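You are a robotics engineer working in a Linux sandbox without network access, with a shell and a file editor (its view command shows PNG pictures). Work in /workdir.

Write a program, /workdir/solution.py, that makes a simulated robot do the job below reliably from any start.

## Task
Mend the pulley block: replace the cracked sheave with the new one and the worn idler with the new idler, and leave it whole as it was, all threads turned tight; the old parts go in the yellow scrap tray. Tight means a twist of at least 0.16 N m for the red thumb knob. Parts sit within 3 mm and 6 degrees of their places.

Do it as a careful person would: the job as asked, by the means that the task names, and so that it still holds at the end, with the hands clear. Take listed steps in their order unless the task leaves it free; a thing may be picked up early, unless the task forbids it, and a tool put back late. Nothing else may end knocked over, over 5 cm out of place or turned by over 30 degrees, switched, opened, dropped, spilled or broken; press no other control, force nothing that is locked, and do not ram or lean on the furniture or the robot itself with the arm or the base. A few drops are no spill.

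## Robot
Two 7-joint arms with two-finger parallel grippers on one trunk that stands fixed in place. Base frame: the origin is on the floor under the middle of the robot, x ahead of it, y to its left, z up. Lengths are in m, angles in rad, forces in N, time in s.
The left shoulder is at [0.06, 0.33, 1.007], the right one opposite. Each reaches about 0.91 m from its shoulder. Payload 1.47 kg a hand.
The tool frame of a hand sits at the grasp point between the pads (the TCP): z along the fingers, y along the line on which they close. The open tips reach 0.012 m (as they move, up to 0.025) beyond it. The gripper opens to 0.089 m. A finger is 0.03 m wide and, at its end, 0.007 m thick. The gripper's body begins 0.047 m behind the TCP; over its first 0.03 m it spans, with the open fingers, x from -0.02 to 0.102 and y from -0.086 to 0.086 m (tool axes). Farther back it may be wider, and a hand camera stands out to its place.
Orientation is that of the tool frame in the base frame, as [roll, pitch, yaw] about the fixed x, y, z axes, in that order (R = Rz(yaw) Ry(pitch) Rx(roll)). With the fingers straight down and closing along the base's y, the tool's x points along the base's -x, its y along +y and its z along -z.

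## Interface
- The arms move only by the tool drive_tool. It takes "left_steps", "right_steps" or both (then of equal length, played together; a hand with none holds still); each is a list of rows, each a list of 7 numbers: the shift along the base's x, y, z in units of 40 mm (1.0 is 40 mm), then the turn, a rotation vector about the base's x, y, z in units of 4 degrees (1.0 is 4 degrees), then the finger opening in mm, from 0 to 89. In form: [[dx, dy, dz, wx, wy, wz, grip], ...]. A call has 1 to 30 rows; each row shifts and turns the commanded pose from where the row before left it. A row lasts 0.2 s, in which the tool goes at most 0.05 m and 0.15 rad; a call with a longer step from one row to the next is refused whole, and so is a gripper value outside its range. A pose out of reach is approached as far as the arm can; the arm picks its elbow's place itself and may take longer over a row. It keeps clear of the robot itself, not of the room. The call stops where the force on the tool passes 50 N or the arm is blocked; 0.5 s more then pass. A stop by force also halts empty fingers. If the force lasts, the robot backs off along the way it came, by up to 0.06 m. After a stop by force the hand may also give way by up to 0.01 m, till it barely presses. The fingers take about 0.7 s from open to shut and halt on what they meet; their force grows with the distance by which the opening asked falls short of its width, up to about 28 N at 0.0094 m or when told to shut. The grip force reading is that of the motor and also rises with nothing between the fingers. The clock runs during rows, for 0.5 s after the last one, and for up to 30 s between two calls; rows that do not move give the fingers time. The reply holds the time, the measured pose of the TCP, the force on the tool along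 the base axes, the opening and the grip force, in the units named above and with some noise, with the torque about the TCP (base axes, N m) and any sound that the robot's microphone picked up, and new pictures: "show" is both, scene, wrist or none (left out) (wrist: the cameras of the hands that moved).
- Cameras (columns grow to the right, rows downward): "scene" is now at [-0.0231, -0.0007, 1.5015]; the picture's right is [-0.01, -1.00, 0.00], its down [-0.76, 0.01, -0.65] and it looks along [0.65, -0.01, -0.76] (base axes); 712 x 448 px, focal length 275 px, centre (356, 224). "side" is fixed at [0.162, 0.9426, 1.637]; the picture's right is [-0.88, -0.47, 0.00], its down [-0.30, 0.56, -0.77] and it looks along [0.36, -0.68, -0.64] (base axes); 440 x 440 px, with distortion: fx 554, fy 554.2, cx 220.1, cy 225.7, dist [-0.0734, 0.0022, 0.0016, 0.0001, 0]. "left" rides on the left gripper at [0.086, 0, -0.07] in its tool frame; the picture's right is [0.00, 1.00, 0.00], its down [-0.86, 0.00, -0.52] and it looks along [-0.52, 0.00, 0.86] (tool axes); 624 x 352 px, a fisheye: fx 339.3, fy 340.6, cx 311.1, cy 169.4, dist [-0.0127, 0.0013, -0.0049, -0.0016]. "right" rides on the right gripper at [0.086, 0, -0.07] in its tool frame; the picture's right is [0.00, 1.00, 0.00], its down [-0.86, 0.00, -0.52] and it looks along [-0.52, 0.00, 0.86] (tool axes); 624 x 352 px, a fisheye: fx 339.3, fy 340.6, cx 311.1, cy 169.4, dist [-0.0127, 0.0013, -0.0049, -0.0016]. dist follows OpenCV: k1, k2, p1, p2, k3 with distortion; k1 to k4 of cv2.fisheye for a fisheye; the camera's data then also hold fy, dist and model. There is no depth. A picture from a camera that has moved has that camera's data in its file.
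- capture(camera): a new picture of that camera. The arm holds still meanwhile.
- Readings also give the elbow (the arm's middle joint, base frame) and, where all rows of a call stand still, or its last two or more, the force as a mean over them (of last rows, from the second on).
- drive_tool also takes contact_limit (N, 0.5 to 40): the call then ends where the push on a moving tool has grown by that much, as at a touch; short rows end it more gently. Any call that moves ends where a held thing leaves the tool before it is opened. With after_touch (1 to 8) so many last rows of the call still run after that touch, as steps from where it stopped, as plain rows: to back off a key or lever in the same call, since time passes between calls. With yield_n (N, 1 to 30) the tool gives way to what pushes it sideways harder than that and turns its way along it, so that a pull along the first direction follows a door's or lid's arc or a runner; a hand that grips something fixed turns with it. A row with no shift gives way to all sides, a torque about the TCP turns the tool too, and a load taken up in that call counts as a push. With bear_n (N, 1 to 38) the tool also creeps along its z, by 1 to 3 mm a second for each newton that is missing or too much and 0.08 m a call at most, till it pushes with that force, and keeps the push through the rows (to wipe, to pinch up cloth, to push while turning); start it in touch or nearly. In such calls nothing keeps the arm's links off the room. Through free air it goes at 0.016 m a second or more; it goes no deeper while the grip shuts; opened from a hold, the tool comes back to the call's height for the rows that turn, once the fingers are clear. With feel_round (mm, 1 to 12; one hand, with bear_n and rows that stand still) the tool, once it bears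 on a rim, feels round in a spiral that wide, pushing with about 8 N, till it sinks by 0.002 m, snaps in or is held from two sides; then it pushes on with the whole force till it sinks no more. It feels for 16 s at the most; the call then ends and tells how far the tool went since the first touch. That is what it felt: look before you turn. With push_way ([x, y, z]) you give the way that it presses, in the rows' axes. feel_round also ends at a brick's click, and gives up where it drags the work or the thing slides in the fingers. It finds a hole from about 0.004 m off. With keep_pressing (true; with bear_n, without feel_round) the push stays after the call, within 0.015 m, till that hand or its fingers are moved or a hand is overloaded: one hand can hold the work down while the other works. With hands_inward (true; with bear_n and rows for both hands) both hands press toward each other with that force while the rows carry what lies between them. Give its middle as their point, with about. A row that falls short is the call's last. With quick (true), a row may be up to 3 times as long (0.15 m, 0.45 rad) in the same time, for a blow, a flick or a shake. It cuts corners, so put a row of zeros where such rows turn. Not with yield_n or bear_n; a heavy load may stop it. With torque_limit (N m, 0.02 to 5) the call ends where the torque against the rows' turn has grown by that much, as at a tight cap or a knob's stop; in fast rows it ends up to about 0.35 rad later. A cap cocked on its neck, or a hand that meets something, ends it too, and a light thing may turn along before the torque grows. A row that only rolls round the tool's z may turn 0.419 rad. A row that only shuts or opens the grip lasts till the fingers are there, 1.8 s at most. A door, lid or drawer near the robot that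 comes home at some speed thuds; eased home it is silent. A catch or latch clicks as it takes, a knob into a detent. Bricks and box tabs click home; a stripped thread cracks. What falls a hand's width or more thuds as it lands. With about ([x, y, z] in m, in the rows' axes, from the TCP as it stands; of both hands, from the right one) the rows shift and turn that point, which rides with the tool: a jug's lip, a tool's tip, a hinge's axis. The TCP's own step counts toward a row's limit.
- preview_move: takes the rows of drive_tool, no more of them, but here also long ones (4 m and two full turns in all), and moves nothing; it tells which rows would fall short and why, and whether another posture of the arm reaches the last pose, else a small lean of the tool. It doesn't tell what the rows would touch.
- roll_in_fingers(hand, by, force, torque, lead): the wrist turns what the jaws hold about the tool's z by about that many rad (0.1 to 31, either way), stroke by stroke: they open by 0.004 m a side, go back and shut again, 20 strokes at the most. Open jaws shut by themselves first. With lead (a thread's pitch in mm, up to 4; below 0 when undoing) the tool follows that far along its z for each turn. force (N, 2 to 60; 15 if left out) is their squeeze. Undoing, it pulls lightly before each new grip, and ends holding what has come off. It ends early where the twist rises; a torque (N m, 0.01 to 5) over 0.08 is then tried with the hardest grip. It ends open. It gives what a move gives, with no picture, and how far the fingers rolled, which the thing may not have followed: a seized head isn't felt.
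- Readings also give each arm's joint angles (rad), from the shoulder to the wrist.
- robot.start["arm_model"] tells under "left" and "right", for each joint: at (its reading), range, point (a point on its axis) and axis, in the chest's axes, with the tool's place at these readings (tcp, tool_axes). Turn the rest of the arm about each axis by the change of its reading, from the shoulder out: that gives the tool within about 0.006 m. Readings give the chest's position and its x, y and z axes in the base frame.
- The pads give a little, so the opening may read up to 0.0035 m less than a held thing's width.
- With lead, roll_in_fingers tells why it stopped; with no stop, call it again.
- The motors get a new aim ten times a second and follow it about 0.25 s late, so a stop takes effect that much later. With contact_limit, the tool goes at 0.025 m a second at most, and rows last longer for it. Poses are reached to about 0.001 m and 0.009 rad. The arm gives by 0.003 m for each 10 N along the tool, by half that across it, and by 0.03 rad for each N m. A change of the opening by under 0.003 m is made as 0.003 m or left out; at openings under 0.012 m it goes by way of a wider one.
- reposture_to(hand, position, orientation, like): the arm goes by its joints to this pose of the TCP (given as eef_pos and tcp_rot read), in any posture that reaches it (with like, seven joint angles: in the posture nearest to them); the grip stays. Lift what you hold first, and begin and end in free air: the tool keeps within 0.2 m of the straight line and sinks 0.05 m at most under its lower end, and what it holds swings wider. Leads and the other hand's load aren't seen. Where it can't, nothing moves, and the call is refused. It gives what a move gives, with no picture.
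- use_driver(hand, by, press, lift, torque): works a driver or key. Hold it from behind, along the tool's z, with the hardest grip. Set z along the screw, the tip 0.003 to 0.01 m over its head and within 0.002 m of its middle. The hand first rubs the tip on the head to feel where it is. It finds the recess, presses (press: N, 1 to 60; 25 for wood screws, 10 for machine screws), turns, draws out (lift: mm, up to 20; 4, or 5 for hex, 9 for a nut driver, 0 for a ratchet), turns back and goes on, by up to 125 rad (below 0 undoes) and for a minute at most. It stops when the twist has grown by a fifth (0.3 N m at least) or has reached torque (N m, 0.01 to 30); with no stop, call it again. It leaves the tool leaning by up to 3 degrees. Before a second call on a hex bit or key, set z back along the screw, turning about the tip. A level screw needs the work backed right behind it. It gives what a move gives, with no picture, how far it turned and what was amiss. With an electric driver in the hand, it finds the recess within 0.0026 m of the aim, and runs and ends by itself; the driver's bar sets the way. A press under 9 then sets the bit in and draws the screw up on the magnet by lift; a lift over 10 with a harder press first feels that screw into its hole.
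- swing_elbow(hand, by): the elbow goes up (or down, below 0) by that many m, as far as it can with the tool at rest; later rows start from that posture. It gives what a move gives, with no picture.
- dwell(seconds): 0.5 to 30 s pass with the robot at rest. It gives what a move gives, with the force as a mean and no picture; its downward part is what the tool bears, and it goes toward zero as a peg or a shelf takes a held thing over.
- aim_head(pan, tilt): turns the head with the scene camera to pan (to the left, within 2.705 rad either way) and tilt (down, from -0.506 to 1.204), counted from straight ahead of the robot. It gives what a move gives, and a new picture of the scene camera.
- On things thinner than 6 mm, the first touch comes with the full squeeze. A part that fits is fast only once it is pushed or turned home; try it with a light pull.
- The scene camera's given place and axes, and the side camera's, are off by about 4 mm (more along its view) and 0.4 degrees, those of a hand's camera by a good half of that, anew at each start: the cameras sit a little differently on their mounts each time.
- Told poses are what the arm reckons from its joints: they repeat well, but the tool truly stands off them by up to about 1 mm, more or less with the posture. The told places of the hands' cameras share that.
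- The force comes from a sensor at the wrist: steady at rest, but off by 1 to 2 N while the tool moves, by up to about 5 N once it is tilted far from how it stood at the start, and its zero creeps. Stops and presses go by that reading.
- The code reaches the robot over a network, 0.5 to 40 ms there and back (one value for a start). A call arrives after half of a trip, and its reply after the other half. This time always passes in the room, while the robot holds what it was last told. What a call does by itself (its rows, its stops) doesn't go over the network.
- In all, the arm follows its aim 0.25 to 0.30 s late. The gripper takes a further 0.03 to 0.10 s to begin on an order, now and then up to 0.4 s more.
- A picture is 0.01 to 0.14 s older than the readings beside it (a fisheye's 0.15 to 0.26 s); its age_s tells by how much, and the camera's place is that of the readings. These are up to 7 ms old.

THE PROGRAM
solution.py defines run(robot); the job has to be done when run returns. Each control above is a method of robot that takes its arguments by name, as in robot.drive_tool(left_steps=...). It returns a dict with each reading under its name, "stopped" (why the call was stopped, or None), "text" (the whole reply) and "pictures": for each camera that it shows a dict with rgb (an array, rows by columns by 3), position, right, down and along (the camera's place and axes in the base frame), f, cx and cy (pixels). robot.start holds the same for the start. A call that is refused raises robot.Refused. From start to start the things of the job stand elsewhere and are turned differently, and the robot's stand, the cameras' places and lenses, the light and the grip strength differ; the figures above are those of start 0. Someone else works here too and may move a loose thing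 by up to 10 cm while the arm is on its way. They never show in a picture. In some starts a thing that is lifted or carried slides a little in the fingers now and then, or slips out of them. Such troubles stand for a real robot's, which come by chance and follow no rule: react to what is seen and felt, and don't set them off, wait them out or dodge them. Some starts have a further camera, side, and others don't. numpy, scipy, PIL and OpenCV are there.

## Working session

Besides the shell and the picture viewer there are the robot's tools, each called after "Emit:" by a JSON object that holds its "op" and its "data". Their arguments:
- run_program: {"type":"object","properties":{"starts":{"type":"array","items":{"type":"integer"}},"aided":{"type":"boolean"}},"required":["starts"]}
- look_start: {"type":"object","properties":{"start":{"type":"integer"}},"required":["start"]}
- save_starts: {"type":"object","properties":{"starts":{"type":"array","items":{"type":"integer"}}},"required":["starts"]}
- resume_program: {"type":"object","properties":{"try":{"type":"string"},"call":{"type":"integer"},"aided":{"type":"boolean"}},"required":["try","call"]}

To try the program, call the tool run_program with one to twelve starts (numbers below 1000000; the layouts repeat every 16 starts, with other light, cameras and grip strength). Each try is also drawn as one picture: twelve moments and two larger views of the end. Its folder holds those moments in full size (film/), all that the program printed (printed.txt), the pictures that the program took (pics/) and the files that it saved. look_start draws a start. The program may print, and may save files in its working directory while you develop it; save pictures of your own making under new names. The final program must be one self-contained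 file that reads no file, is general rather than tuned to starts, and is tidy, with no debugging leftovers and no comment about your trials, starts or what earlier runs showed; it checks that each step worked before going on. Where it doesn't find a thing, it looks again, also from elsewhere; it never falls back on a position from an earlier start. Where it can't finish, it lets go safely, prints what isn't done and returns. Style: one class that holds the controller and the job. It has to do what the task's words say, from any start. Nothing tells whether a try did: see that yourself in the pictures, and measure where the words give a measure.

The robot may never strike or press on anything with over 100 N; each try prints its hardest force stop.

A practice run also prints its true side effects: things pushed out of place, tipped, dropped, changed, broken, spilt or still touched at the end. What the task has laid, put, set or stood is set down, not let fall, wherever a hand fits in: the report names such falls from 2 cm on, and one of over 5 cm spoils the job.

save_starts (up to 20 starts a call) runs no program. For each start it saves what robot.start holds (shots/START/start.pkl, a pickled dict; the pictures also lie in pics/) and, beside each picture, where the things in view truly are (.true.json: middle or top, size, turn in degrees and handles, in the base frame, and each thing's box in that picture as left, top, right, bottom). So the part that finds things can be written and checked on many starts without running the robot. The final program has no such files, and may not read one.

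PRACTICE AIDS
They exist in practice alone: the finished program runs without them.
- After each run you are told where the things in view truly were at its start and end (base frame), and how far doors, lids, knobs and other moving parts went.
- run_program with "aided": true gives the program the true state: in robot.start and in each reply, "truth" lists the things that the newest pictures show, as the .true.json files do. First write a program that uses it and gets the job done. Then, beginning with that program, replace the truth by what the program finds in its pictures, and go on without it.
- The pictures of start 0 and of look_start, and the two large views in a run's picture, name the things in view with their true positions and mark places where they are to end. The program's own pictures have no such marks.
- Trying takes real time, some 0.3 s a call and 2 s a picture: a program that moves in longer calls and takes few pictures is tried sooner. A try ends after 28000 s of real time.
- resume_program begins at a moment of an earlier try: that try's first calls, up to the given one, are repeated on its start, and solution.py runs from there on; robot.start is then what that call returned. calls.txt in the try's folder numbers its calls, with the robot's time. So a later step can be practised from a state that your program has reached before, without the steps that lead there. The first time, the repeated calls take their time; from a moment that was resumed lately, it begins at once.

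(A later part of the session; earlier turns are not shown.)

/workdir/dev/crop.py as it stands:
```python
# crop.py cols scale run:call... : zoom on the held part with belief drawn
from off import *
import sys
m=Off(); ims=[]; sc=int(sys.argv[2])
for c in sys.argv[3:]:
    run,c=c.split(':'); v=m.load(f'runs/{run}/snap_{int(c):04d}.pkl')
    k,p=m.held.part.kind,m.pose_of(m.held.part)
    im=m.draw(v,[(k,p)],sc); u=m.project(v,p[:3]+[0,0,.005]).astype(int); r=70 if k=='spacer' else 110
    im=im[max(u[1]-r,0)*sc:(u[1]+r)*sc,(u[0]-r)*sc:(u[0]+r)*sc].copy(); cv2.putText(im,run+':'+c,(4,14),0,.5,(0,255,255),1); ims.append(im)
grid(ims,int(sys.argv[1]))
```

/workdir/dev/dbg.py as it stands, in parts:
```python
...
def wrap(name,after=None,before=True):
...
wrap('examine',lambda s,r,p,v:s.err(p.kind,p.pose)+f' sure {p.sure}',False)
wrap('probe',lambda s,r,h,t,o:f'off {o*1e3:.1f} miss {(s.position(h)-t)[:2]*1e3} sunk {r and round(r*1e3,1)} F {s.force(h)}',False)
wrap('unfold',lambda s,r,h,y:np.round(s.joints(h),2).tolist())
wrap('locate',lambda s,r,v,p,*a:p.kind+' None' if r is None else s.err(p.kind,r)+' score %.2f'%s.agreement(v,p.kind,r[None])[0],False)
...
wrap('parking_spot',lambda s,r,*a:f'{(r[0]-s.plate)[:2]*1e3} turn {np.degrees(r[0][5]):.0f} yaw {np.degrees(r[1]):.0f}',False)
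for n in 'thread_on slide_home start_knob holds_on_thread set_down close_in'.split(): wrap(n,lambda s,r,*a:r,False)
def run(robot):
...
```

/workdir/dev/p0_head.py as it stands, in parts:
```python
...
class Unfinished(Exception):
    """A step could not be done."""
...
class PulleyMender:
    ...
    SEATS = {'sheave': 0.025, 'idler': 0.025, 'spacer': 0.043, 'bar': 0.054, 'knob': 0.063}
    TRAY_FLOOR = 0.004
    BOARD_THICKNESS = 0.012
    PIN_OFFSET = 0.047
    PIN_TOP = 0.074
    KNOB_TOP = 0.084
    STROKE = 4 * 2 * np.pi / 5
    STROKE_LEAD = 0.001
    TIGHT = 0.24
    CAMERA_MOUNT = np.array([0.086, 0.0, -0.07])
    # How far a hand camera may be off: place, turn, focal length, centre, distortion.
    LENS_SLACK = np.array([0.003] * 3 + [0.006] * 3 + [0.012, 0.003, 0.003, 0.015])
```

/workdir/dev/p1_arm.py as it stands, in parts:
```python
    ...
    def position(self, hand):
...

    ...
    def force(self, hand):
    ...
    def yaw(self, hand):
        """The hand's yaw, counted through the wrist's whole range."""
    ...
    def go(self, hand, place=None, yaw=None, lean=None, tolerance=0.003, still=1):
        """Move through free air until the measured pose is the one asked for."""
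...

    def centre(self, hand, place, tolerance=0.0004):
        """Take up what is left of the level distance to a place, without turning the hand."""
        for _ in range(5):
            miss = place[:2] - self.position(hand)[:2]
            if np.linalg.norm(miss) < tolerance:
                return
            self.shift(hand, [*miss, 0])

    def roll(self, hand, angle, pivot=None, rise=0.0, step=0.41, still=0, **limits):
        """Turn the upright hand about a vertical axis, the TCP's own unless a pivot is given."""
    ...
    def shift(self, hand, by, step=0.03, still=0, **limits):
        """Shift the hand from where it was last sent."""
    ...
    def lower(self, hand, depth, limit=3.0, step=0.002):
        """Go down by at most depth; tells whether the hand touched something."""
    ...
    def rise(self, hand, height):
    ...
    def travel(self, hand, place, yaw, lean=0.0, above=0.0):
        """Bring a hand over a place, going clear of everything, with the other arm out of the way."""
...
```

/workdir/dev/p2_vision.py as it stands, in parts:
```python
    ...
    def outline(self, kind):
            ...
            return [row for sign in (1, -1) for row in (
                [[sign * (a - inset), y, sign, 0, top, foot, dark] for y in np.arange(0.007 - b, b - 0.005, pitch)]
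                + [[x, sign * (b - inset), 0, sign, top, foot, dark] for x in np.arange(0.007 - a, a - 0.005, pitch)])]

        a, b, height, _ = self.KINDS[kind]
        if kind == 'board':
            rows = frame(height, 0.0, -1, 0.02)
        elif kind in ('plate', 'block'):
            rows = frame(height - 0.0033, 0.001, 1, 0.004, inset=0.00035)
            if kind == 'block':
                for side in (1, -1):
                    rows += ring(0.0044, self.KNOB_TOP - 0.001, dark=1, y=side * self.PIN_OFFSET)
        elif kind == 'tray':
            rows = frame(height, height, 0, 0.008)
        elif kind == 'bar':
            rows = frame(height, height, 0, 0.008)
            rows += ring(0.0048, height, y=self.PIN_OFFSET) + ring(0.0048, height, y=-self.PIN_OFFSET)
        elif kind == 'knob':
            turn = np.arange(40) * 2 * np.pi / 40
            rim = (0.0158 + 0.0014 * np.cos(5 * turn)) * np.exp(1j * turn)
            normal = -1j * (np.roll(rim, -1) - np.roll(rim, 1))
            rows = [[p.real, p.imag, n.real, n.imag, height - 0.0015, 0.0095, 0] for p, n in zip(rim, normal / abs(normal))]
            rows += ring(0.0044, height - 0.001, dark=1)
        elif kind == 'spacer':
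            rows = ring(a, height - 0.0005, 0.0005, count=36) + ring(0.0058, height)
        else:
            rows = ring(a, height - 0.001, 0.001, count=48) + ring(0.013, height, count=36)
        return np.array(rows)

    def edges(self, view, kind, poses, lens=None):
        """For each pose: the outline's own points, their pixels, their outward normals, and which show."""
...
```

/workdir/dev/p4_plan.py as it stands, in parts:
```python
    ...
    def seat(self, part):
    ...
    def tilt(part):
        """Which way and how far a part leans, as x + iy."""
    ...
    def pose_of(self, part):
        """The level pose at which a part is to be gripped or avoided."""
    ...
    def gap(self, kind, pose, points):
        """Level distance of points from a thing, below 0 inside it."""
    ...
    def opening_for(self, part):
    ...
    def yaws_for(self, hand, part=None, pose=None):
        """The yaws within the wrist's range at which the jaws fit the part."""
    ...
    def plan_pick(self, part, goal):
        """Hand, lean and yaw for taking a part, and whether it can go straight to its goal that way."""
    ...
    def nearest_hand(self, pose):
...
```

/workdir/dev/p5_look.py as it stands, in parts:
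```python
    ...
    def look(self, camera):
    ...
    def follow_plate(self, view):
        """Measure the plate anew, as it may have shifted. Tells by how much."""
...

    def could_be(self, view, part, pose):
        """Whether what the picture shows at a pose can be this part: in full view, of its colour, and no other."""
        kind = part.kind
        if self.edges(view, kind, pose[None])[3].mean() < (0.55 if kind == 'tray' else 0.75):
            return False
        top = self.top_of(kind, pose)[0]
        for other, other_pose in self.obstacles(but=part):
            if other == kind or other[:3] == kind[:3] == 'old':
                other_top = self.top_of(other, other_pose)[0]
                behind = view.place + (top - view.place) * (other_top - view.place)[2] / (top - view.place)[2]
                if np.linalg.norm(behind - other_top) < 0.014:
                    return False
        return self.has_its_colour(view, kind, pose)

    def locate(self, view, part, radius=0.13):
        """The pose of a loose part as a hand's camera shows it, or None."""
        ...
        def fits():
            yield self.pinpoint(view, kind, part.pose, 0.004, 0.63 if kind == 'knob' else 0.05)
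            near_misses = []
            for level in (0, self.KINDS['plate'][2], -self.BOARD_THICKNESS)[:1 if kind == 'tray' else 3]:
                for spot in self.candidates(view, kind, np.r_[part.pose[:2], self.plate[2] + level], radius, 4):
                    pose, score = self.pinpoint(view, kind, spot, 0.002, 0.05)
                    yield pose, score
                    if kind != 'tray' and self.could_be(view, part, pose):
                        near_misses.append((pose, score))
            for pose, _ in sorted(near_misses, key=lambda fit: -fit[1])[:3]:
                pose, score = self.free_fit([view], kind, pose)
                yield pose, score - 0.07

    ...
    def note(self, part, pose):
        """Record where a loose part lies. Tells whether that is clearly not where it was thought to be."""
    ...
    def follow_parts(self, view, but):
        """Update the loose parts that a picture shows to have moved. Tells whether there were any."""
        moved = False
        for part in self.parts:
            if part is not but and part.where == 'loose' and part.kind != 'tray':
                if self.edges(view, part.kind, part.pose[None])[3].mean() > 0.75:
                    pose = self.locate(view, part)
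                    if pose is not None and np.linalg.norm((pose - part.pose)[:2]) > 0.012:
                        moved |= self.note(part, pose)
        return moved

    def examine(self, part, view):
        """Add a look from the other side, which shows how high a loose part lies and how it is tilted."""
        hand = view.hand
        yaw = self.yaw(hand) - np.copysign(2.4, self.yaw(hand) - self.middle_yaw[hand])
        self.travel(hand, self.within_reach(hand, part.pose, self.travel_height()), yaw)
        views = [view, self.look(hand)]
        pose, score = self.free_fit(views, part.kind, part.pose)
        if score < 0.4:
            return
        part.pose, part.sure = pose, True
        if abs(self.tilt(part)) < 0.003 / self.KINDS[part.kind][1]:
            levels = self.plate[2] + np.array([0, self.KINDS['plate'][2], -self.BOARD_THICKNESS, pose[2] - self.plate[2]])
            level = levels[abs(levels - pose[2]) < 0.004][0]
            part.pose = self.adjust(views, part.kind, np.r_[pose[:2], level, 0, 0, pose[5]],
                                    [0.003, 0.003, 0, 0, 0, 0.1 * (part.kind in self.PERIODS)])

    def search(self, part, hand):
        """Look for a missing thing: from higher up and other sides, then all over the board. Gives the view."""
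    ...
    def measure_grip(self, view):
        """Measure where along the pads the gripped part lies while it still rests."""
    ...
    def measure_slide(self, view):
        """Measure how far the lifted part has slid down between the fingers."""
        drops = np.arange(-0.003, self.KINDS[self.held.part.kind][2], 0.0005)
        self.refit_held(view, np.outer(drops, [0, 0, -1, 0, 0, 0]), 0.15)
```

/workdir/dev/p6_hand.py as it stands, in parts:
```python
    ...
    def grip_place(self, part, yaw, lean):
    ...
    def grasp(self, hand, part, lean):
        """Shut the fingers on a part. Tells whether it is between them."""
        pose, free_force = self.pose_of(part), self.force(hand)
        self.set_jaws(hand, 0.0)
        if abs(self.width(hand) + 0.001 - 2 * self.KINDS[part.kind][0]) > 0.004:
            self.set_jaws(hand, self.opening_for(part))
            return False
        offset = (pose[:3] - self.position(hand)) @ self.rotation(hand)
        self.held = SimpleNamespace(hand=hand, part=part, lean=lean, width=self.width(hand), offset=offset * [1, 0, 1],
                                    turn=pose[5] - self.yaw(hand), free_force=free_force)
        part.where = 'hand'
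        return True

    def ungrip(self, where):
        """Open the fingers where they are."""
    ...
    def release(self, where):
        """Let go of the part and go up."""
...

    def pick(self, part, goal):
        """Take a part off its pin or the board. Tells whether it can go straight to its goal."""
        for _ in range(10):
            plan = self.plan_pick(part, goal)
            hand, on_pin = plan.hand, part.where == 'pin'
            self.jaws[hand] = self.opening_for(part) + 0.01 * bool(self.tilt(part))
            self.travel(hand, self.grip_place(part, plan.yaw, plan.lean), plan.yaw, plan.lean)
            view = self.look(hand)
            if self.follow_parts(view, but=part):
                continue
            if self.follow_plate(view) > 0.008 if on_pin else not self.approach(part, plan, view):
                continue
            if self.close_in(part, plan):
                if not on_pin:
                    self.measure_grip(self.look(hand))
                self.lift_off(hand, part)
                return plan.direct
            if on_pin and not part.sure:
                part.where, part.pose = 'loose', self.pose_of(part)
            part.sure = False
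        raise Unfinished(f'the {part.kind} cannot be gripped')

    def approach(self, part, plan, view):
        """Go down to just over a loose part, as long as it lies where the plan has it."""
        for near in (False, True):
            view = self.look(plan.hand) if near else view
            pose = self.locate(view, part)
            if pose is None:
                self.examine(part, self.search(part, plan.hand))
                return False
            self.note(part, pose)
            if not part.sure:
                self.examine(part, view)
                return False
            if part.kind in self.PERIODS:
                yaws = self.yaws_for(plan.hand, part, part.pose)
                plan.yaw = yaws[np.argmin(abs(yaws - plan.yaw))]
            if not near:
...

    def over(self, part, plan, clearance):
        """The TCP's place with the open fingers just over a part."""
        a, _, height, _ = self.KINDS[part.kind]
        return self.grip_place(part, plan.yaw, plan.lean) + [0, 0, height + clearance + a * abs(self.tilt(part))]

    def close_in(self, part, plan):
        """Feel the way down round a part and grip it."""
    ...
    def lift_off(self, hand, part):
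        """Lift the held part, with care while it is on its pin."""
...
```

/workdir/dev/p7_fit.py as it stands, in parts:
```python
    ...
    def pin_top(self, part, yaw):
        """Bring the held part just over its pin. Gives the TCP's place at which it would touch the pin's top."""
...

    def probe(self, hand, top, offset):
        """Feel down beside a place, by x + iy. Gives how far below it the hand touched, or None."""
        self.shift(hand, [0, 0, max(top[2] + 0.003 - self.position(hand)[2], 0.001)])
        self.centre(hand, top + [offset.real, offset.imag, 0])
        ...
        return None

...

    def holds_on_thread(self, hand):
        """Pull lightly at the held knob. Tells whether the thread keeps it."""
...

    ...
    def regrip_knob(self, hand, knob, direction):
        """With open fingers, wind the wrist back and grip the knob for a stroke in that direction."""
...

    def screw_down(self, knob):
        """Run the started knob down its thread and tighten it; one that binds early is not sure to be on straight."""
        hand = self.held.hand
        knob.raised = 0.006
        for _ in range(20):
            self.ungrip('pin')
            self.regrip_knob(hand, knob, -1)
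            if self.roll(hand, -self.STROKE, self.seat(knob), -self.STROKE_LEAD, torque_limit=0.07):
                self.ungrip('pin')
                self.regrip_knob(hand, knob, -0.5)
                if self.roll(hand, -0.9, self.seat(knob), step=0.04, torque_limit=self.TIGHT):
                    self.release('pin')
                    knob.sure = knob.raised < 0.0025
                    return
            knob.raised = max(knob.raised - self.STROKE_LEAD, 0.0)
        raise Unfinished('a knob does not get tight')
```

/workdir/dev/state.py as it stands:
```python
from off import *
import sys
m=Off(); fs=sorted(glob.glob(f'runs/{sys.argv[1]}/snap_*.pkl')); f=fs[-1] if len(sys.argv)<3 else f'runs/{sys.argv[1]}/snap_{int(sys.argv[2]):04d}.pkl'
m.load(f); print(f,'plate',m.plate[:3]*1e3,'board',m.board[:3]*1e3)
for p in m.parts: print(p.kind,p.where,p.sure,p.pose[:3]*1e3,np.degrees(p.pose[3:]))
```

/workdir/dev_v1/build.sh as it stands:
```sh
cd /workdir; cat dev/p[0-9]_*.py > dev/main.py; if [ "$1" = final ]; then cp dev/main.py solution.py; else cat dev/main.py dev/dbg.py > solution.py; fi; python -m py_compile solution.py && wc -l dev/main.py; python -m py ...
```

```bash
cd /workdir && sed -i 's/self.KNOB_TOP - 0.001, dark=1/self.KNOB_TOP - 0.003, dark=1/' dev/p2_vision.py && PYTHONWARNINGS=ignore python dev/t13.py; python dev/crop.py 3 3 $(for c in $(grep -B1 "measure_slide knob" runs/012_start3/log.txt | grep look | sed 's/.*#\([0-9]*\).*/\1/' | tail -3); do echo 012_start3:$c; done)
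```

```text
_start1 l [-2.2 -0.5 -1.6 -5.6  9.8 -4.4  0.8  2.3  0.6 -4.2] spread [0.12 0.19]
_start1 r [ 0.1  0.7  1.3 -7.   2.4 -9.4  9.3 -1.3  1.2  0.3] spread [0.07 0.3 ]
start15 r [-0.1 -1.2  4.1  2.5  0.7 -6.4  4.3 -2.2  0.1 -5.9] spread [0.18 0.95]
start15 l [ 2.8  1.8 -4.6  1.3  0.3  7.6 -8.8  2.7  0.7 -4.8] spread [0.15 0.41]
_start3 r [  0.5  -1.   -0.4  -2.6   1.    2.4   7.9  -1.5   1.6 -14.5] spread [0.09 0.11]
_start3 l [ -2.2   0.9   4.6  -2.5   1.  -11.7  -1.5  -2.7   0.9   8.3] spread [0.09 0.7 ]
_start6 l [ 0.  -1.2  0.3 -7.5  5.8 -0.5  1.9  2.5  0.9 -7.3] spread [0.1  0.43]
_start6 r [-0.6 -3.3  4.4  2.3 -5.3  7.  -1.6 -0.2 -1.8  4.6] spread [0.09 0.42]
('bar', 'far') 2 all,outer,inner,score [-0.92 -2.19 -0.74  0.93] sd [0.34 0.08 0.22 0.02]
('bar', 'grip') 2 all,outer,inner,score [-1.13 -1.14 -1.11  0.73] sd [0.09 0.08 0.04 0.02]
('bar', 'near') 2 all,outer,inner,score [-2.11 -3.75 -2.01  0.76] sd [1.01 0.29 0.96 0.03]
('knob', 'far') 6 all,outer,inner,score [-0.79 -0.59 -0.91  0.89] sd [0.36 0.47 0.37 0.03]
('knob', 'grip') 4 all,outer,inner,score [-2.07 -2.11 -2.01  0.72] sd [0.36 0.29 0.35 0.04]
('knob', 'near') 4 all,outer,inner,score [-1.31 -1.26 -1.34  0.87] sd [0.31 0.24 0.36 0.02]
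('sheave', 'far') 21 all,outer,inner,score [-1.16 -0.97 -1.19  0.9 ] sd [0.62 0.51 0.71 0.03]
('sheave', 'grip') 6 all,outer,inner,score [-1.97 -1.93 -2.41  0.65] sd [0.73 0.43 0.48 0.03]
('sheave', 'near') 5 all,outer,inner,score [-1.96 -1.5  -1.91  0.83] sd [0.39 0.47 0.38 0.04]
('spacer', 'far') 9 all,outer,inner,score [-0.77 -0.81 -0.65  0.9 ] sd [0.66 0.65 0.7  0.04]
('spacer', 'grip') 6 all,outer,inner,score [-2.05 -1.92 -2.03  0.78] sd [0.4  0.46 0.42 0.05]
('spacer', 'near') 6 all,outer,inner,score [-1.57 -1.43 -1.61  0.89] sd [0.4  0.5  0.33 0.05]
```

View /workdir/pics/m.png

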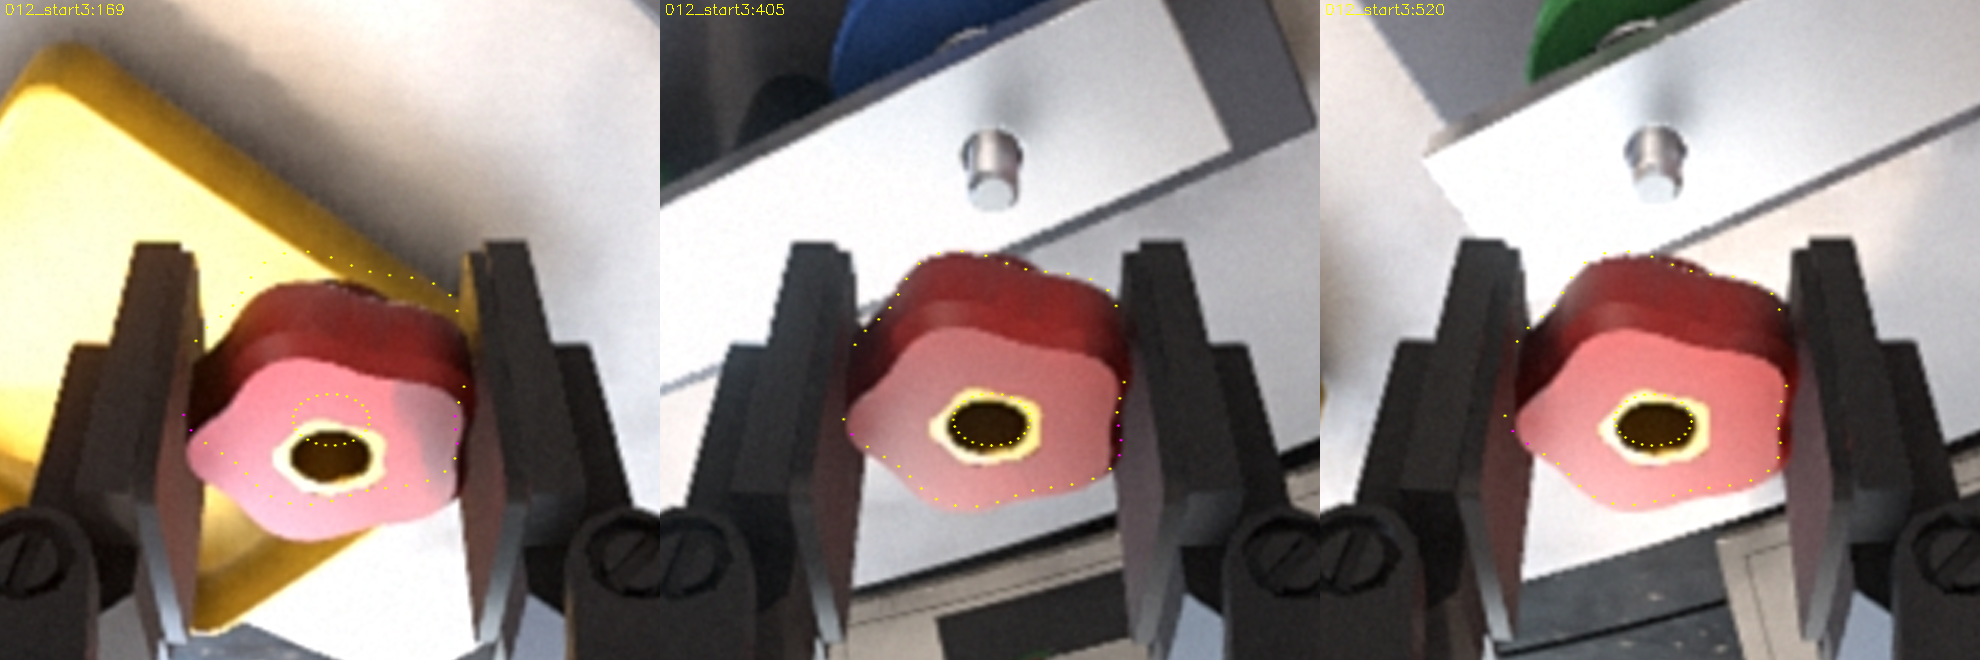

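```bash
cd /workdir && sed -i 's/self.KNOB_TOP - 0.003, dark=1/self.KNOB_TOP - 0.0006, dark=1/; s/frame(height - 0.0033, 0.001, 1, 0.004/frame(height - 0.0006, 0.0035, 1, 0.004/; s/ring(0.0044, height - 0.001, dark=1)/ring(0.0044, height - 0.0006, dark=1)/; s/height - 0.0015, 0.0095, 0\]/height - 0.001, 0.010, 0]/' dev/p2_vision.py && PYTHONWARNINGS=ignore python dev/t13.py
```

```text
_start1 l [-2.3  0.6 -3.4 -2.6 11.3 -4.6 -1.6  2.8 -0.8 -3.7] spread [0.12 0.18]
_start1 r [ 0.   1.8 -0.5 -5.5  3.6 -9.9  7.  -1.   0.4  2.6] spread [0.08 0.28]
start15 r [-0.1 -0.1  2.5  4.1  1.3 -6.7  0.6 -2.  -0.7 -0.9] spread [0.19 0.98]
start15 l [ 2.7  2.8 -6.7  2.5  1.4  7.5 -9.2  3.  -0.1 -6.5] spread [0.17 0.36]
_start3 r [  0.5   0.1  -2.1   0.2   2.    2.4   4.7  -1.2   0.4 -10.1] spread [0.1 0.1]
_start3 l [ -2.2   2.1   2.7  -1.7   0.9 -10.8  -2.7  -2.7   0.5   7.4] spread [0.08 0.69]
_start6 l [-0.  -0.1 -1.5 -5.5  6.1 -1.2  0.1  2.4 -0.2 -9.1] spread [0.1  0.47]
_start6 r [-0.6 -2.1  2.6  2.6 -5.4  6.6 -2.7 -0.2 -2.1  3.6] spread [0.09 0.36]
('bar', 'far') 2 all,outer,inner,score [0.24 0.11 0.24 0.96] sd [0.1  0.08 0.09 0.02]
('bar', 'grip') 2 all,outer,inner,score [-0.12  0.14 -0.12  0.91] sd [0.01 0.25 0.   0.04]
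('bar', 'near') 2 all,outer,inner,score [-0.12  0.1  -0.12  0.93] sd [0.02 0.2  0.02 0.04]
('knob', 'far') 6 all,outer,inner,score [0.19 0.3  0.07 0.89] sd [0.38 0.45 0.4  0.03]
('knob', 'grip') 4 all,outer,inner,score [-0.   -0.21  0.04  0.73] sd [0.38 0.29 0.37 0.02]
('knob', 'near') 4 all,outer,inner,score [0.12 0.09 0.16 0.88] sd [0.25 0.19 0.32 0.02]
('sheave', 'far') 21 all,outer,inner,score [ 0.09  0.16 -0.01  0.91] sd [0.33 0.3  0.58 0.03]
('sheave', 'grip') 6 all,outer,inner,score [ 0.25  0.35 -0.21  0.78] sd [0.29 0.27 0.38 0.02]
('sheave', 'near') 5 all,outer,inner,score [ 0.17  0.3  -0.18  0.88] sd [0.24 0.27 0.34 0.03]
('spacer', 'far') 9 all,outer,inner,score [0.3  0.28 0.37 0.91] sd [0.6  0.6  0.69 0.03]
('spacer', 'grip') 6 all,outer,inner,score [0.2  0.19 0.2  0.79] sd [0.37 0.37 0.38 0.05]
('spacer', 'near') 6 all,outer,inner,score [0.18 0.17 0.18 0.91] sd [0.38 0.4  0.36 0.04]
```

```bash
cd /workdir && sed -n '/start_knob True/,/== transfer/p' runs/012_start3/log.txt | head -90 | grep -v "g4[57] \|n1 d" | cut -c1-260 | tail -22; grep -B12 "start_knob True" runs/012_start3/log.txt | head -13 | cut -c1-170
```

```text
  > start_knob True
  screw_down knob t600
    #428 t610 r n13 d[ 0.4  0.4 -1. ] w-288 g0 tor=0.07 -> [669.1 -33.9 869.4] F [ 0.4  0.3 -0.3] Tz 0.0 W32.8 J [ 0.9  1.  -0.9 -0.2] stopped in row 8 (right hand): the torque grew by the amount asked; the commanded pose is now the measured one
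    #433 t620 r n23 d[0.5 0.6 0. ] w-52 g0 tor=0.24 -> [669.9 -33.3 869.2] F [-0.2 -0.2 -0.9] Tz 0.02 W32.8 J [ 0.9  1.  -0.8 -0.5] 
    #438 t630 r n13 d[ 0.4  0.4 -1. ] w-288 g0 tor=0.07 -> [670.6 -32.9 868. ] F [-4.  -3.7  0.9] Tz 0.03 W32.3 J [ 1.   1.2 -1.2  2.5] 
    #446 t644 r n13 d[ 0.5 -0.1 -1. ] w-288 g0 tor=0.07 -> [670.4 -33.1 866.1] F [-3.5 -1.8 -0.3] Tz 0.02 W32.8 J [ 1.   1.2 -1.2  2.5] 
    #451 t654 r n13 d[ 0.1  0.  -1. ] w-288 g0 tor=0.07 -> [670.4 -33.  864.9] F [-2.  -3.2 -0.4] Tz 0.03 W32.3 J [ 1.   1.2 -1.2  2.5] 
    #456 t662 r n13 d[ 0.3 -0.4 -1. ] w-288 g0 tor=0.07 -> [670.  -33.6 865. ] F [-0.9 -0.4 -0.8] Tz 0.01 W32.3 J [ 0.8  1.  -0.7 -1.7] stopped in row 3 (right hand): the torque grew by the amount asked; the commanded pose is now the measured one
    #462 t672 r n23 d[0.4 0.4 0. ] w-52 g0 tor=0.24 -> [670.1 -33.2 865.3] F [ 0.1 -0.7 -1. ] Tz 0.02 W32.3 J [ 0.9  1.  -0.8 -0.3] 
    #468 t681 r n13 d[ 0.4 -0.4 -1. ] w-288 g0 tor=0.07 -> [670.  -33.5 864.2] F [-1.2  0.5 -0.1] Tz 0.02 W32.3 J [ 0.9  1.  -0.9  0.4] stopped in row 10 (right hand): the torque grew by the amount asked; the commanded pose is now the measured on
    #475 t693 r n23 d[0.3 0.3 0. ] w-52 g0 tor=0.24 -> [670.3 -33.2 864.3] F [-4.4 -0.7  0. ] Tz 0.03 W32.3 J [ 0.9  1.  -0.8 -0.6] 
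    #480 t698 r n13 d[ 0.4 -0.2 -1. ] w-288 g0 tor=0.07 -> [670.3 -33.6 862.6] F [ 0.3 -0.4 -0.3] Tz -0.04 W32.3 J [ 0.7  0.9 -0.5 -2.1] stopped in row 3 (right hand): the torque grew by the amount asked; the commanded pose is now the measured one
    #485 t708 r n23 d[0.3 0.2 0. ] w-52 g0 tor=0.24 -> [670.4 -33.2 863.7] F [-5.9 -2.1  0.8] Tz 0.01 W32.8 J [ 0.8  1.  -0.7 -0.7] 
    #495 t721 r n13 d[ 0.4 -0.4 -1. ] w-288 g0 tor=0.07 -> [670.3 -33.1 862.2] F [0.7 1.9 1.4] Tz 0.0 W32.3 J [ 1.   1.1 -1.1  2.4] 
    #500 t729 r n13 d[ 0.3 -0.  -1. ] w-288 g0 tor=0.07 -> [669.9 -33.6 862.1] F [ 0.   0.7 -1.1] Tz -0.13 W32.3 J [ 0.9  1.  -0.8 -0.3] stopped in row 7 (right hand): the torque grew by the amount asked; the commanded pose is now the measured one
    #505 t737 r n23 d[-0.1  0.7  0. ] w-52 g0 tor=0.24 -> [670.  -33.9 863.4] F [ 0.7  0.  -0.7] Tz -0.09 W32.3 J [ 0.8  0.9 -0.6 -1.3] stopped in row 6 (right hand): the torque grew by the amount asked; the commanded pose is now the measured one
  release pin t737
== transfer knob pin t739
  > start_knob True
    #413 t590 r n1 d[-2.5 -3.7  0. ] w0 g0 -> [670.5 -33.6 877.1] F [ 0.1  0.  -0.7] Tz -0.01 W32.3 J [ 0.8  0.9 -0.6 -2.4] 
    #414 t590 r n1 d[ 0.4 -0.5  0. ] w0 g0 -> [670.6 -35.3 876.2] F [-0.2 -0.2 -1.2] Tz -0.01 W32.3 J [ 0.8  0.9 -0.6 -2.4] 
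    #415 t591 r n1 d[0.3 1.2 0. ] w0 g0 -> [671.4 -33.7 876.7] F [-0.2 -0.4 -1.1] Tz -0.01 W32.3 J [ 0.8  0.9 -0.6 -2.4] 
    #416 t592 r n1 d[-0.5 -0.4  0. ] w0 g0 -> [671.4 -33.7 876.9] F [-0.1 -0.3 -1.1] Tz 0.0 W32.3 J [ 0.8  0.9 -0.6 -2.4] 
    #417 t592 r n1 d[-0.5 -0.4  0. ] w0 g0 -> [670.2 -34.5 876.9] F [-0.3 -0.1 -1.3] Tz 0.0 W32.3 J [ 0.8  0.9 -0.6 -2.4] 
    #418 t594 r n7 d[  0.    0.  -12.1] w0 g0 con=3.0 -> [671.  -33.9 869.5] F [ 0.7  0.1 -0.7] Tz -0.01 W32.3 J [ 0.8  0.9 -0.6 -2.4] stopped in row 6 (right hand): the 
  > probe off 0.0+0.0j miss [0.1 0.2] sunk 4.3 F [ 0.7  0.1 -0.7]
    #419 t595 r n2 d[ 0.  0. -2.] w0 g0 -> [671.  -33.9 869.5] F [-1.  -0.5  2.2] Tz 0.0 W32.3 J [ 0.8  0.9 -0.6 -2.4] 
    #420 t598 r n13 d[ 0.4  0.7 -1. ] w-288 g0 -> [670.9 -32.6 868.4] F [1.9 1.2 2.3] Tz 0.03 W32.3 J [ 1.   1.2 -1.2  2.4] 
    #421 t599 r n1 d[0.  0.  1.5] w0 g0 -> [670.9 -32.7 868.4] F [2.4 1.2 0.9] Tz 0.02 W32.3 J [ 1.   1.2 -1.2  2.4] 
    #422 t600 r n3 d[0.  0.  3.5] w0 g0 -> [670.9 -32.7 868.4] F [ 4.3  1.9 -4.5] Tz 0.03 W32.3 J [ 1.   1.2 -1.2  2.4] 
  > holds_on_thread True
  > start_knob True
```

```bash
cd /workdir && grep -h "measure_slide knob" runs/012_start*/log.txt | cut -c17-150; grep -B32 "#169 look" runs/012_start3/log.txt | grep "^    #" | cut -c1-130 | tail -22
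```

```text
e knob at [631.4 109.9 872. ] rpy[   0.     0.  2267.5] ERR [-0.6 -1.1  1. ] tyaw 143.0 tilt 1 score 0.87 off [-0.5 -0.1 28.2]
e knob at [632.   30.6 872.4] rpy[   0.     0.  2261.8] ERR [ 0.  -0.4  0.4] tyaw 138.0 tilt 0 score 0.77 off [-0.6 -0.6 27.9]
e knob at [520.5 129.6 872. ] rpy[   0.    0. 2334.] ERR [ 0.5 -1.4  0. ] tyaw 138.0 tilt 0 score 0.63 off [ 0.5 -0.7 28.7]
e knob at [630.4 -40.2 873.5] rpy[   0.     0.  2246.5] ERR [ 1.4 -1.2  0.5] tyaw 122.0 tilt 0 score 0.61 off [-0.5  0.4 26.9]
e knob at [605.6  75.2 872.5] rpy[   0.     0.  2255.9] ERR [-0.4  0.2  0.5] tyaw 132.0 tilt 0 score 0.66 off [-0.3  0.3 28.1]
e knob at [ 628.6 -224.1  872.5] rpy[   0.    0. 2236.] ERR [ 0.6 -0.1 -4.5] tyaw 112.0 tilt 0 score 0.10 off [-0.   0.2 28.2]
e knob at [670.1 -33.7 872.1] rpy[   0.     0.  2476.8] ERR [1.1 0.3 0.1] tyaw -10.0 tilt 1 score 0.73 off [ 0.6  0.5 27.5]
e knob at [ 670.5 -127.6  873.1] rpy[   0.     0.  2474.2] ERR [ 0.5 -0.6  0.1] tyaw -9.0 tilt 0 score 0.79 off [ 0.1 -0.2 27.6]
e knob at [708.  279.7 871.4] rpy[   0.     0.  2343.5] ERR [-0.  -0.3  0.4] tyaw 148.0 tilt 0 score 0.78 off [-0.1 -0.3 28.6]
e knob at [722.8 280.3 872.6] rpy[   0.     0.  2343.5] ERR [-0.2 -0.7  0.6] tyaw 148.0 tilt 0 score 0.81 off [-0.1 -0.3 28.6]
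e knob at [703.4 350.4 872.5] rpy[   0.     0.  2318.1] ERR [ 0.4 -0.6 -0.5] tyaw 122.0 tilt 0 score 0.61 off [ 0.3  0.3 28.4]
e knob at [670.2 167.2 872.7] rpy[   0.    0. 2384.] ERR [ 0.2 -0.8  0.7] tyaw 189.0 tilt 1 score 0.80 off [ 0.  -0.5 27.5]
e knob at [669.8  73.1 871.8] rpy[   0.     0.  2390.4] ERR [0.8 0.1 0.8] tyaw 189.0 tilt 0 score 0.80 off [ 0.6  0.  28. ]
    #148 t231 r n1 d[0. 0. 0.] w0 g45 -> [ 670.8 -127.3  868.1] F [-0.4  0.3 -0.4] Tz 0.0 W44.8 J [ 0.7  0.8 -0.6 -2.8] 
    #149 t234 r n13 d[0. 0. 0.] w-288 g45 -> [ 670.7 -127.6  872.2] F [ 0.1 -0.2 -0.2] Tz 0.01 W44.8 J [ 1.   1.1 -1.3  2. ] 
    #150 t235 r n2 d[ 0.2 -0.3 -4.1] w-0 g45 -> [ 670.9 -128.1  867.5] F [ 0.2  0.  -0.3] Tz 0.01 W44.8 J [ 1.   1.1 -1.3  2. ] 
    #151 t236 r n1 d[0. 0. 0.] w0 g0 -> [ 670.4 -127.4  867.9] F [-2.6  1.3  0.3] Tz -0.03 W32.8 J [ 1.   1.1 -1.3  2. ] 
    #152 t240 r n13 d[-0.3 -0.2  1. ] w288 g0 -> [ 670.2 -127.8  868.7] F [-1.9  3.  -0.1] Tz -0.03 W32.8 J [ 0.7  0.8 -0.6 -2.8] 
    #153 t241 r n3 d[0.  0.  3.5] w0 g0 -> [ 670.2 -127.8  868.7] F [ 1.9  4.  -5.4] Tz 0.0 W32.8 J [ 0.7  0.8 -0.6 -2.8] 
    #154 t243 r n1 d[0. 0. 0.] w0 g45 -> [ 670.2 -127.8  868.6] F [ 0.2 -0.3 -0.7] Tz 0.0 W44.8 J [ 0.7  0.8 -0.6 -2.8] 
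    #155 t246 r n13 d[0. 0. 0.] w-288 g45 -> [ 670.6 -128.7  871.8] F [ 0.1  0.2 -0.4] Tz 0.01 W44.8 J [ 1.   1.1 -1.3  2. ] 
    #156 t247 r n2 d[ 0.3  0.8 -2.7] w1 g45 -> [ 671.1 -128.   869.8] F [-0.1  0.2 -0.5] Tz 0.0 W44.8 J [ 1.   1.1 -1.3  2. ] 
    #157 t248 r n1 d[0. 0. 0.] w0 g0 -> [ 670.2 -127.7  870.2] F [-2.4  0.6  0.2] Tz -0.01 W32.8 J [ 1.   1.1 -1.3  2. ] 
    #158 t251 r n13 d[-0.4  0.2  1. ] w288 g0 -> [ 670.2 -127.7  870.9] F [-0.5  0.8 -0.4] Tz -0.02 W32.8 J [ 0.7  0.8 -0.6 -2.8] 
    #159 t252 r n3 d[0.  0.  3.5] w0 g0 -> [ 670.3 -127.6  870.9] F [-3.2  0.9 -8.6] Tz 0.04 W32.8 J [ 0.7  0.8 -0.6 -2.8] 
    #160 t254 r n1 d[0. 0. 0.] w0 g45 -> [ 670.5 -127.6  871.4] F [-0.1  0.   0. ] Tz 0.0 W44.8 J [ 0.7  0.8 -0.6 -2.8] 
    #161 t257 r n13 d[0. 0. 0.] w-288 g45 -> [ 670.3 -127.3  874.9] F [-0.1  0.1 -0.2] Tz 0.0 W44.8 J [ 1.   1.1 -1.3  2. ] 
    #162 t258 r n2 d[ 0.6 -0.6 -4.8] w0 g45 -> [ 671.3 -128.   870. ] F [ 0.2  0.5 -0.6] Tz 0.0 W44.8 J [ 1.   1.1 -1.3  2. ] 
    #163 t259 r n1 d[0. 0. 0.] w0 g0 -> [ 670.4 -127.5  870.1] F [-2.4  0.7  0.5] Tz 0.0 W32.8 J [ 1.   1.1 -1.3  2. ] 
    #164 t262 r n13 d[-0.4 -0.2  1. ] w288 g0 -> [ 670.6 -127.8  871.4] F [-2.1  1.7 -0.3] Tz 0.01 W32.8 J [ 0.7  0.8 -0.6 -2.8] 
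    #165 t263 r n3 d[0.  0.  3.5] w0 g0 -> [ 671.  -128.4  874.7] F [-0.4  0.3 -0.4] Tz 0.01 W32.8 J [ 0.7  0.8 -0.6 -2.8] 
    #166 t264 r n1 d[0.  0.  3.4] w0 g0 con=6.0 -> [ 670.9 -128.4  878.2] F [ 0.   0.4 -0.8] Tz 0.01 W32.8 J [ 0.7  0.8 -0.6 -2.8]
    #167 t265 r n1 d[ 0.   0.  21.7] w0 g0 -> [ 670.2 -129.4  898.7] F [-0.5 -0.2 -1.3] Tz 0.0 W32.8 J [ 0.7  0.7 -0.6 -2.8] 
    #168 t267 r n8 d[-42.4 -95.4   1.2] w-35 g0 -> [ 628.4 -224.2  900.7] F [-0.2  0.1 -1. ] Tz 0.01 W32.3 J [ 0.8  0.6 -0.8 -2.4]
    #169 look right carry
```

```bash
cd /workdir && python - <<'E'
def sub(f,a,b,n=1):
    s=open(f).read(); assert a in s,(f,a); open(f,'w').write(s.replace(a,b) if n==0 else s.replace(a,b,n))
def between(f,a,b,new):
    s=open(f).read(); i=s.index(a); j=s.index(b,i) if b else len(s); open(f,'w').write(s[:i]+new+s[j:])
sub('dev/p0_head.py',"TIGHT = 0.24","TIGHT = 0.27")
sub('dev/p1_arm.py',"tolerance=0.0004):","tolerance=0.0005):")
f='dev/p5_look.py'
sub(f,'''    def could_be(self''','''    def has_support(self, part, pose):
        """Whether something can lie level there: above the board only on the plate, below it only off its edge."""
        height = pose[2] - self.plate[2]
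        if height > 0.007:
            return self.gap('plate', self.plate, pose) < 0.002
        return height > -0.007 or self.gap('board', self.board, pose) > self.KINDS[part.kind][0] - 0.012

    def could_be(self''')
sub(f,'''                    yield pose, score
                    if kind != 'tray' and''','''                    if self.has_support(part, pose):
                        yield pose, score
                    if kind != 'tray' and''')
sub(f,'''                if self.edges(view, part.kind, part.pose[None])[3].mean() > 0.75:
                    pose = self.locate(view, part)
                    if pose is not None and np.linalg.norm((pose - part.pose)[:2]) > 0.012:
                        moved |= self.note(part, pose)
''','''                near = np.linalg.norm(part.pose[:2] - view.place[:2]) < 0.22
                if near and self.edges(view, part.kind, part.pose[None])[3].mean() > 0.75:
                    pose = self.locate(view, part)
                    if pose is not None and np.linalg.norm((pose - part.pose)[:2]) > 0.018:
                        moved |= self.note(part, pose)
''')
sub(f,"drops = np.arange(-0.003,","drops = np.arange(-0.005,")
sub(f,'''        if score < 0.4:
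            return
        part.pose, part.sure = pose, True
''','''        part.sure = True
        if score < 0.4:
            return
        part.pose = pose
''')
f='dev/p6_hand.py'
between(f,"    def pick(","    def over(",'''    def pick(self, part, goal):
        """Take a part off its pin or the board. Tells whether it can go straight to its goal."""
        for _ in range(10):
            on_pin = part.where == 'pin'
            if not on_pin and not part.sure:
                self.examine(part, self.search(part, self.nearest_hand(part.pose)))
            plan = self.plan_pick(part, goal)
            hand = plan.hand
            self.jaws[hand] = self.opening_for(part) + 0.01 * bool(self.tilt(part))
            self.travel(hand, self.grip_place(part, plan.yaw, plan.lean), plan.yaw, plan.lean)
            view = self.look(hand)
            if self.follow_parts(view, but=part) or (on_pin and self.follow_plate(view) > 0.008):
                continue
            if (on_pin or self.approach(part, plan, view)) and self.close_in(part, plan):
                if not on_pin:
                    self.measure_grip(self.look(hand))
                self.lift_off(hand, part)
                return plan.direct
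            if on_pin and not part.sure:
                part.where, part.pose = 'loose', self.pose_of(part)
            part.sure = False
        raise Unfinished(f'the {part.kind} cannot be gripped')

    def approach(self, part, plan, view):
        """Go down to just over a loose part. Tells whether it lies where the plan has it."""
        for near in (False, True):
            pose = self.locate(self.look(plan.hand) if near else view, part)
            if pose is None or self.note(part, pose):
                return False
            if part.kind in self.PERIODS:
                yaws = self.yaws_for(plan.hand, part, part.pose)
                plan.yaw = yaws[np.argmin(abs(yaws - plan.yaw))]
            if not near:
                self.go(plan.hand, self.over(part, plan, 0.012), plan.yaw, plan.lean, still=2)
        return True

''')
f='dev/p7_fit.py'
between(f,"    def probe(","    def holds_on_thread(",'''    def probe(self, hand, rim, offset, depth):
        """Feel down beside a place, by x + iy. Gives how far below it the hand got."""
        self.shift(hand, [0, 0, max(rim[2] + 0.003 - self.position(hand)[2], 0.001)])
        self.centre(hand, rim + [offset.real, offset.imag, 0])
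        self.lower(hand, self.position(hand)[2] - rim[2] + depth)
        return rim[2] - self.position(hand)[2]

    @staticmethod
    def round_about(yaw):
        """Offsets as x + iy, in ever wider rings."""
        ring = 0.0012 * np.exp(1j * (yaw + np.array([0, 3, 1, 4, 2, 5]) * np.pi / 3))
        return np.r_[ring, 1.8j * ring, 2.7 * ring]

    def thread_on(self, part, yaw):
        """Lower the held part down its pin, trying round about wherever it catches. Tells whether it is seated."""
        hand = self.held.hand
        if part.kind == 'bar':
            yaw += self.wrap(self.plate[5] - self.held.turn - yaw, np.pi)
        axis = self.pin_top(part, yaw)
        self.centre(hand, axis)
        for _ in range(4):
            rest = self.pose_of(part)[2] - self.seat(part)[2]
            if rest < 0.008 or not self.lower(hand, rest - 0.004, step=0.004):
                self.lower(hand, 0.01)
            if self.pose_of(part)[2] - self.seat(part)[2] < 0.003:
                return True
            rim = np.r_[axis[:2], self.position(hand)[2]]
            offsets = self.round_about(yaw)[:18 if rim[2] > axis[2] - 0.003 else 9]
            if not any(self.probe(hand, rim, offset, 0.005) > 0.002 for offset in offsets):
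                break
            axis[:2] = self.position(hand)[:2]
        self.lift_off(hand, part)
        return False

    def start_knob(self, knob, yaw):
        """Feel for the stud with the held knob and start it on the thread. Tells whether that worked."""
        hand = self.held.hand
        rim = self.pin_top(knob, yaw)
        below = self.probe(hand, rim, 0.004j * np.exp(1j * yaw), 0.009)
        if below > 0.007:
            return False
        rim[2] -= below
        for offset in np.r_[0, self.round_about(yaw)]:
            if self.probe(hand, rim, offset, 0.009) > 0.002:
                self.shift(hand, [0, 0, -0.002], still=1)
                self.roll(hand, -self.STROKE, self.pose_of(knob), -self.STROKE_LEAD)
                self.shift(hand, [0, 0, 0.0015])
                if self.holds_on_thread(hand):
                    return True
                self.rise(hand, rim[2] + 0.006)
                self.go(hand, yaw=yaw)
        return False

''')
between(f,"    def screw_down(",None,'''    def screw_down(self, knob):
        """Run the started knob down its thread and tighten it; one that binds early is not sure to be on straight."""
        hand = self.held.hand
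        knob.raised = 0.0065
        for _ in range(20):
            self.ungrip('pin')
            self.regrip_knob(hand, knob, -1)
            start = self.yaw(hand)
            bound = self.roll(hand, -self.STROKE, self.seat(knob), -self.STROKE_LEAD, torque_limit=0.12)
            knob.raised = max(knob.raised + self.STROKE_LEAD * (self.yaw(hand) - start) / self.STROKE, 0.0)
            if bound and self.tighten(knob):
                self.release('pin')
                knob.sure = knob.raised < 0.003
                return
        raise Unfinished('a knob does not get tight')

    def tighten(self, knob):
        """Turn the held knob on in small steps, feeling its twist at rest. Tells whether it is tight."""
        hand = self.held.hand
        for step in range(14):
            self.roll(hand, -0.06, self.seat(knob), still=2)
            twist = self.twist(hand) - self.held.free_twist
            if twist > self.TIGHT:
                return True
            if step >= 2 and twist < 0.06:
                break
        return False
''')
f='dev/p6_hand.py'
sub(f,"pose, free_force = self.pose_of(part), self.force(hand)","pose, free_force, free_twist = self.pose_of(part), self.force(hand), self.twist(hand)")
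sub(f,"free_force=free_force)","free_force=free_force, free_twist=free_twist)")
f='dev/dbg.py'
sub(f,"lambda s,r,h,t,o:f'off","lambda s,r,h,t,o,d:f'off")
sub(f,"thread_on slide_home start_knob","thread_on start_knob")
sub(f,"wrap('unfold'","wrap('tighten',lambda s,r,k:f'{r} Tz {s.twist(s.held.hand)} zero {s.held.free_twist} raised {k.raised*1e3:.1f}',False)\nwrap('unfold'")
E
sh dev/build.sh
```

```text
1360 dev/main.py
```

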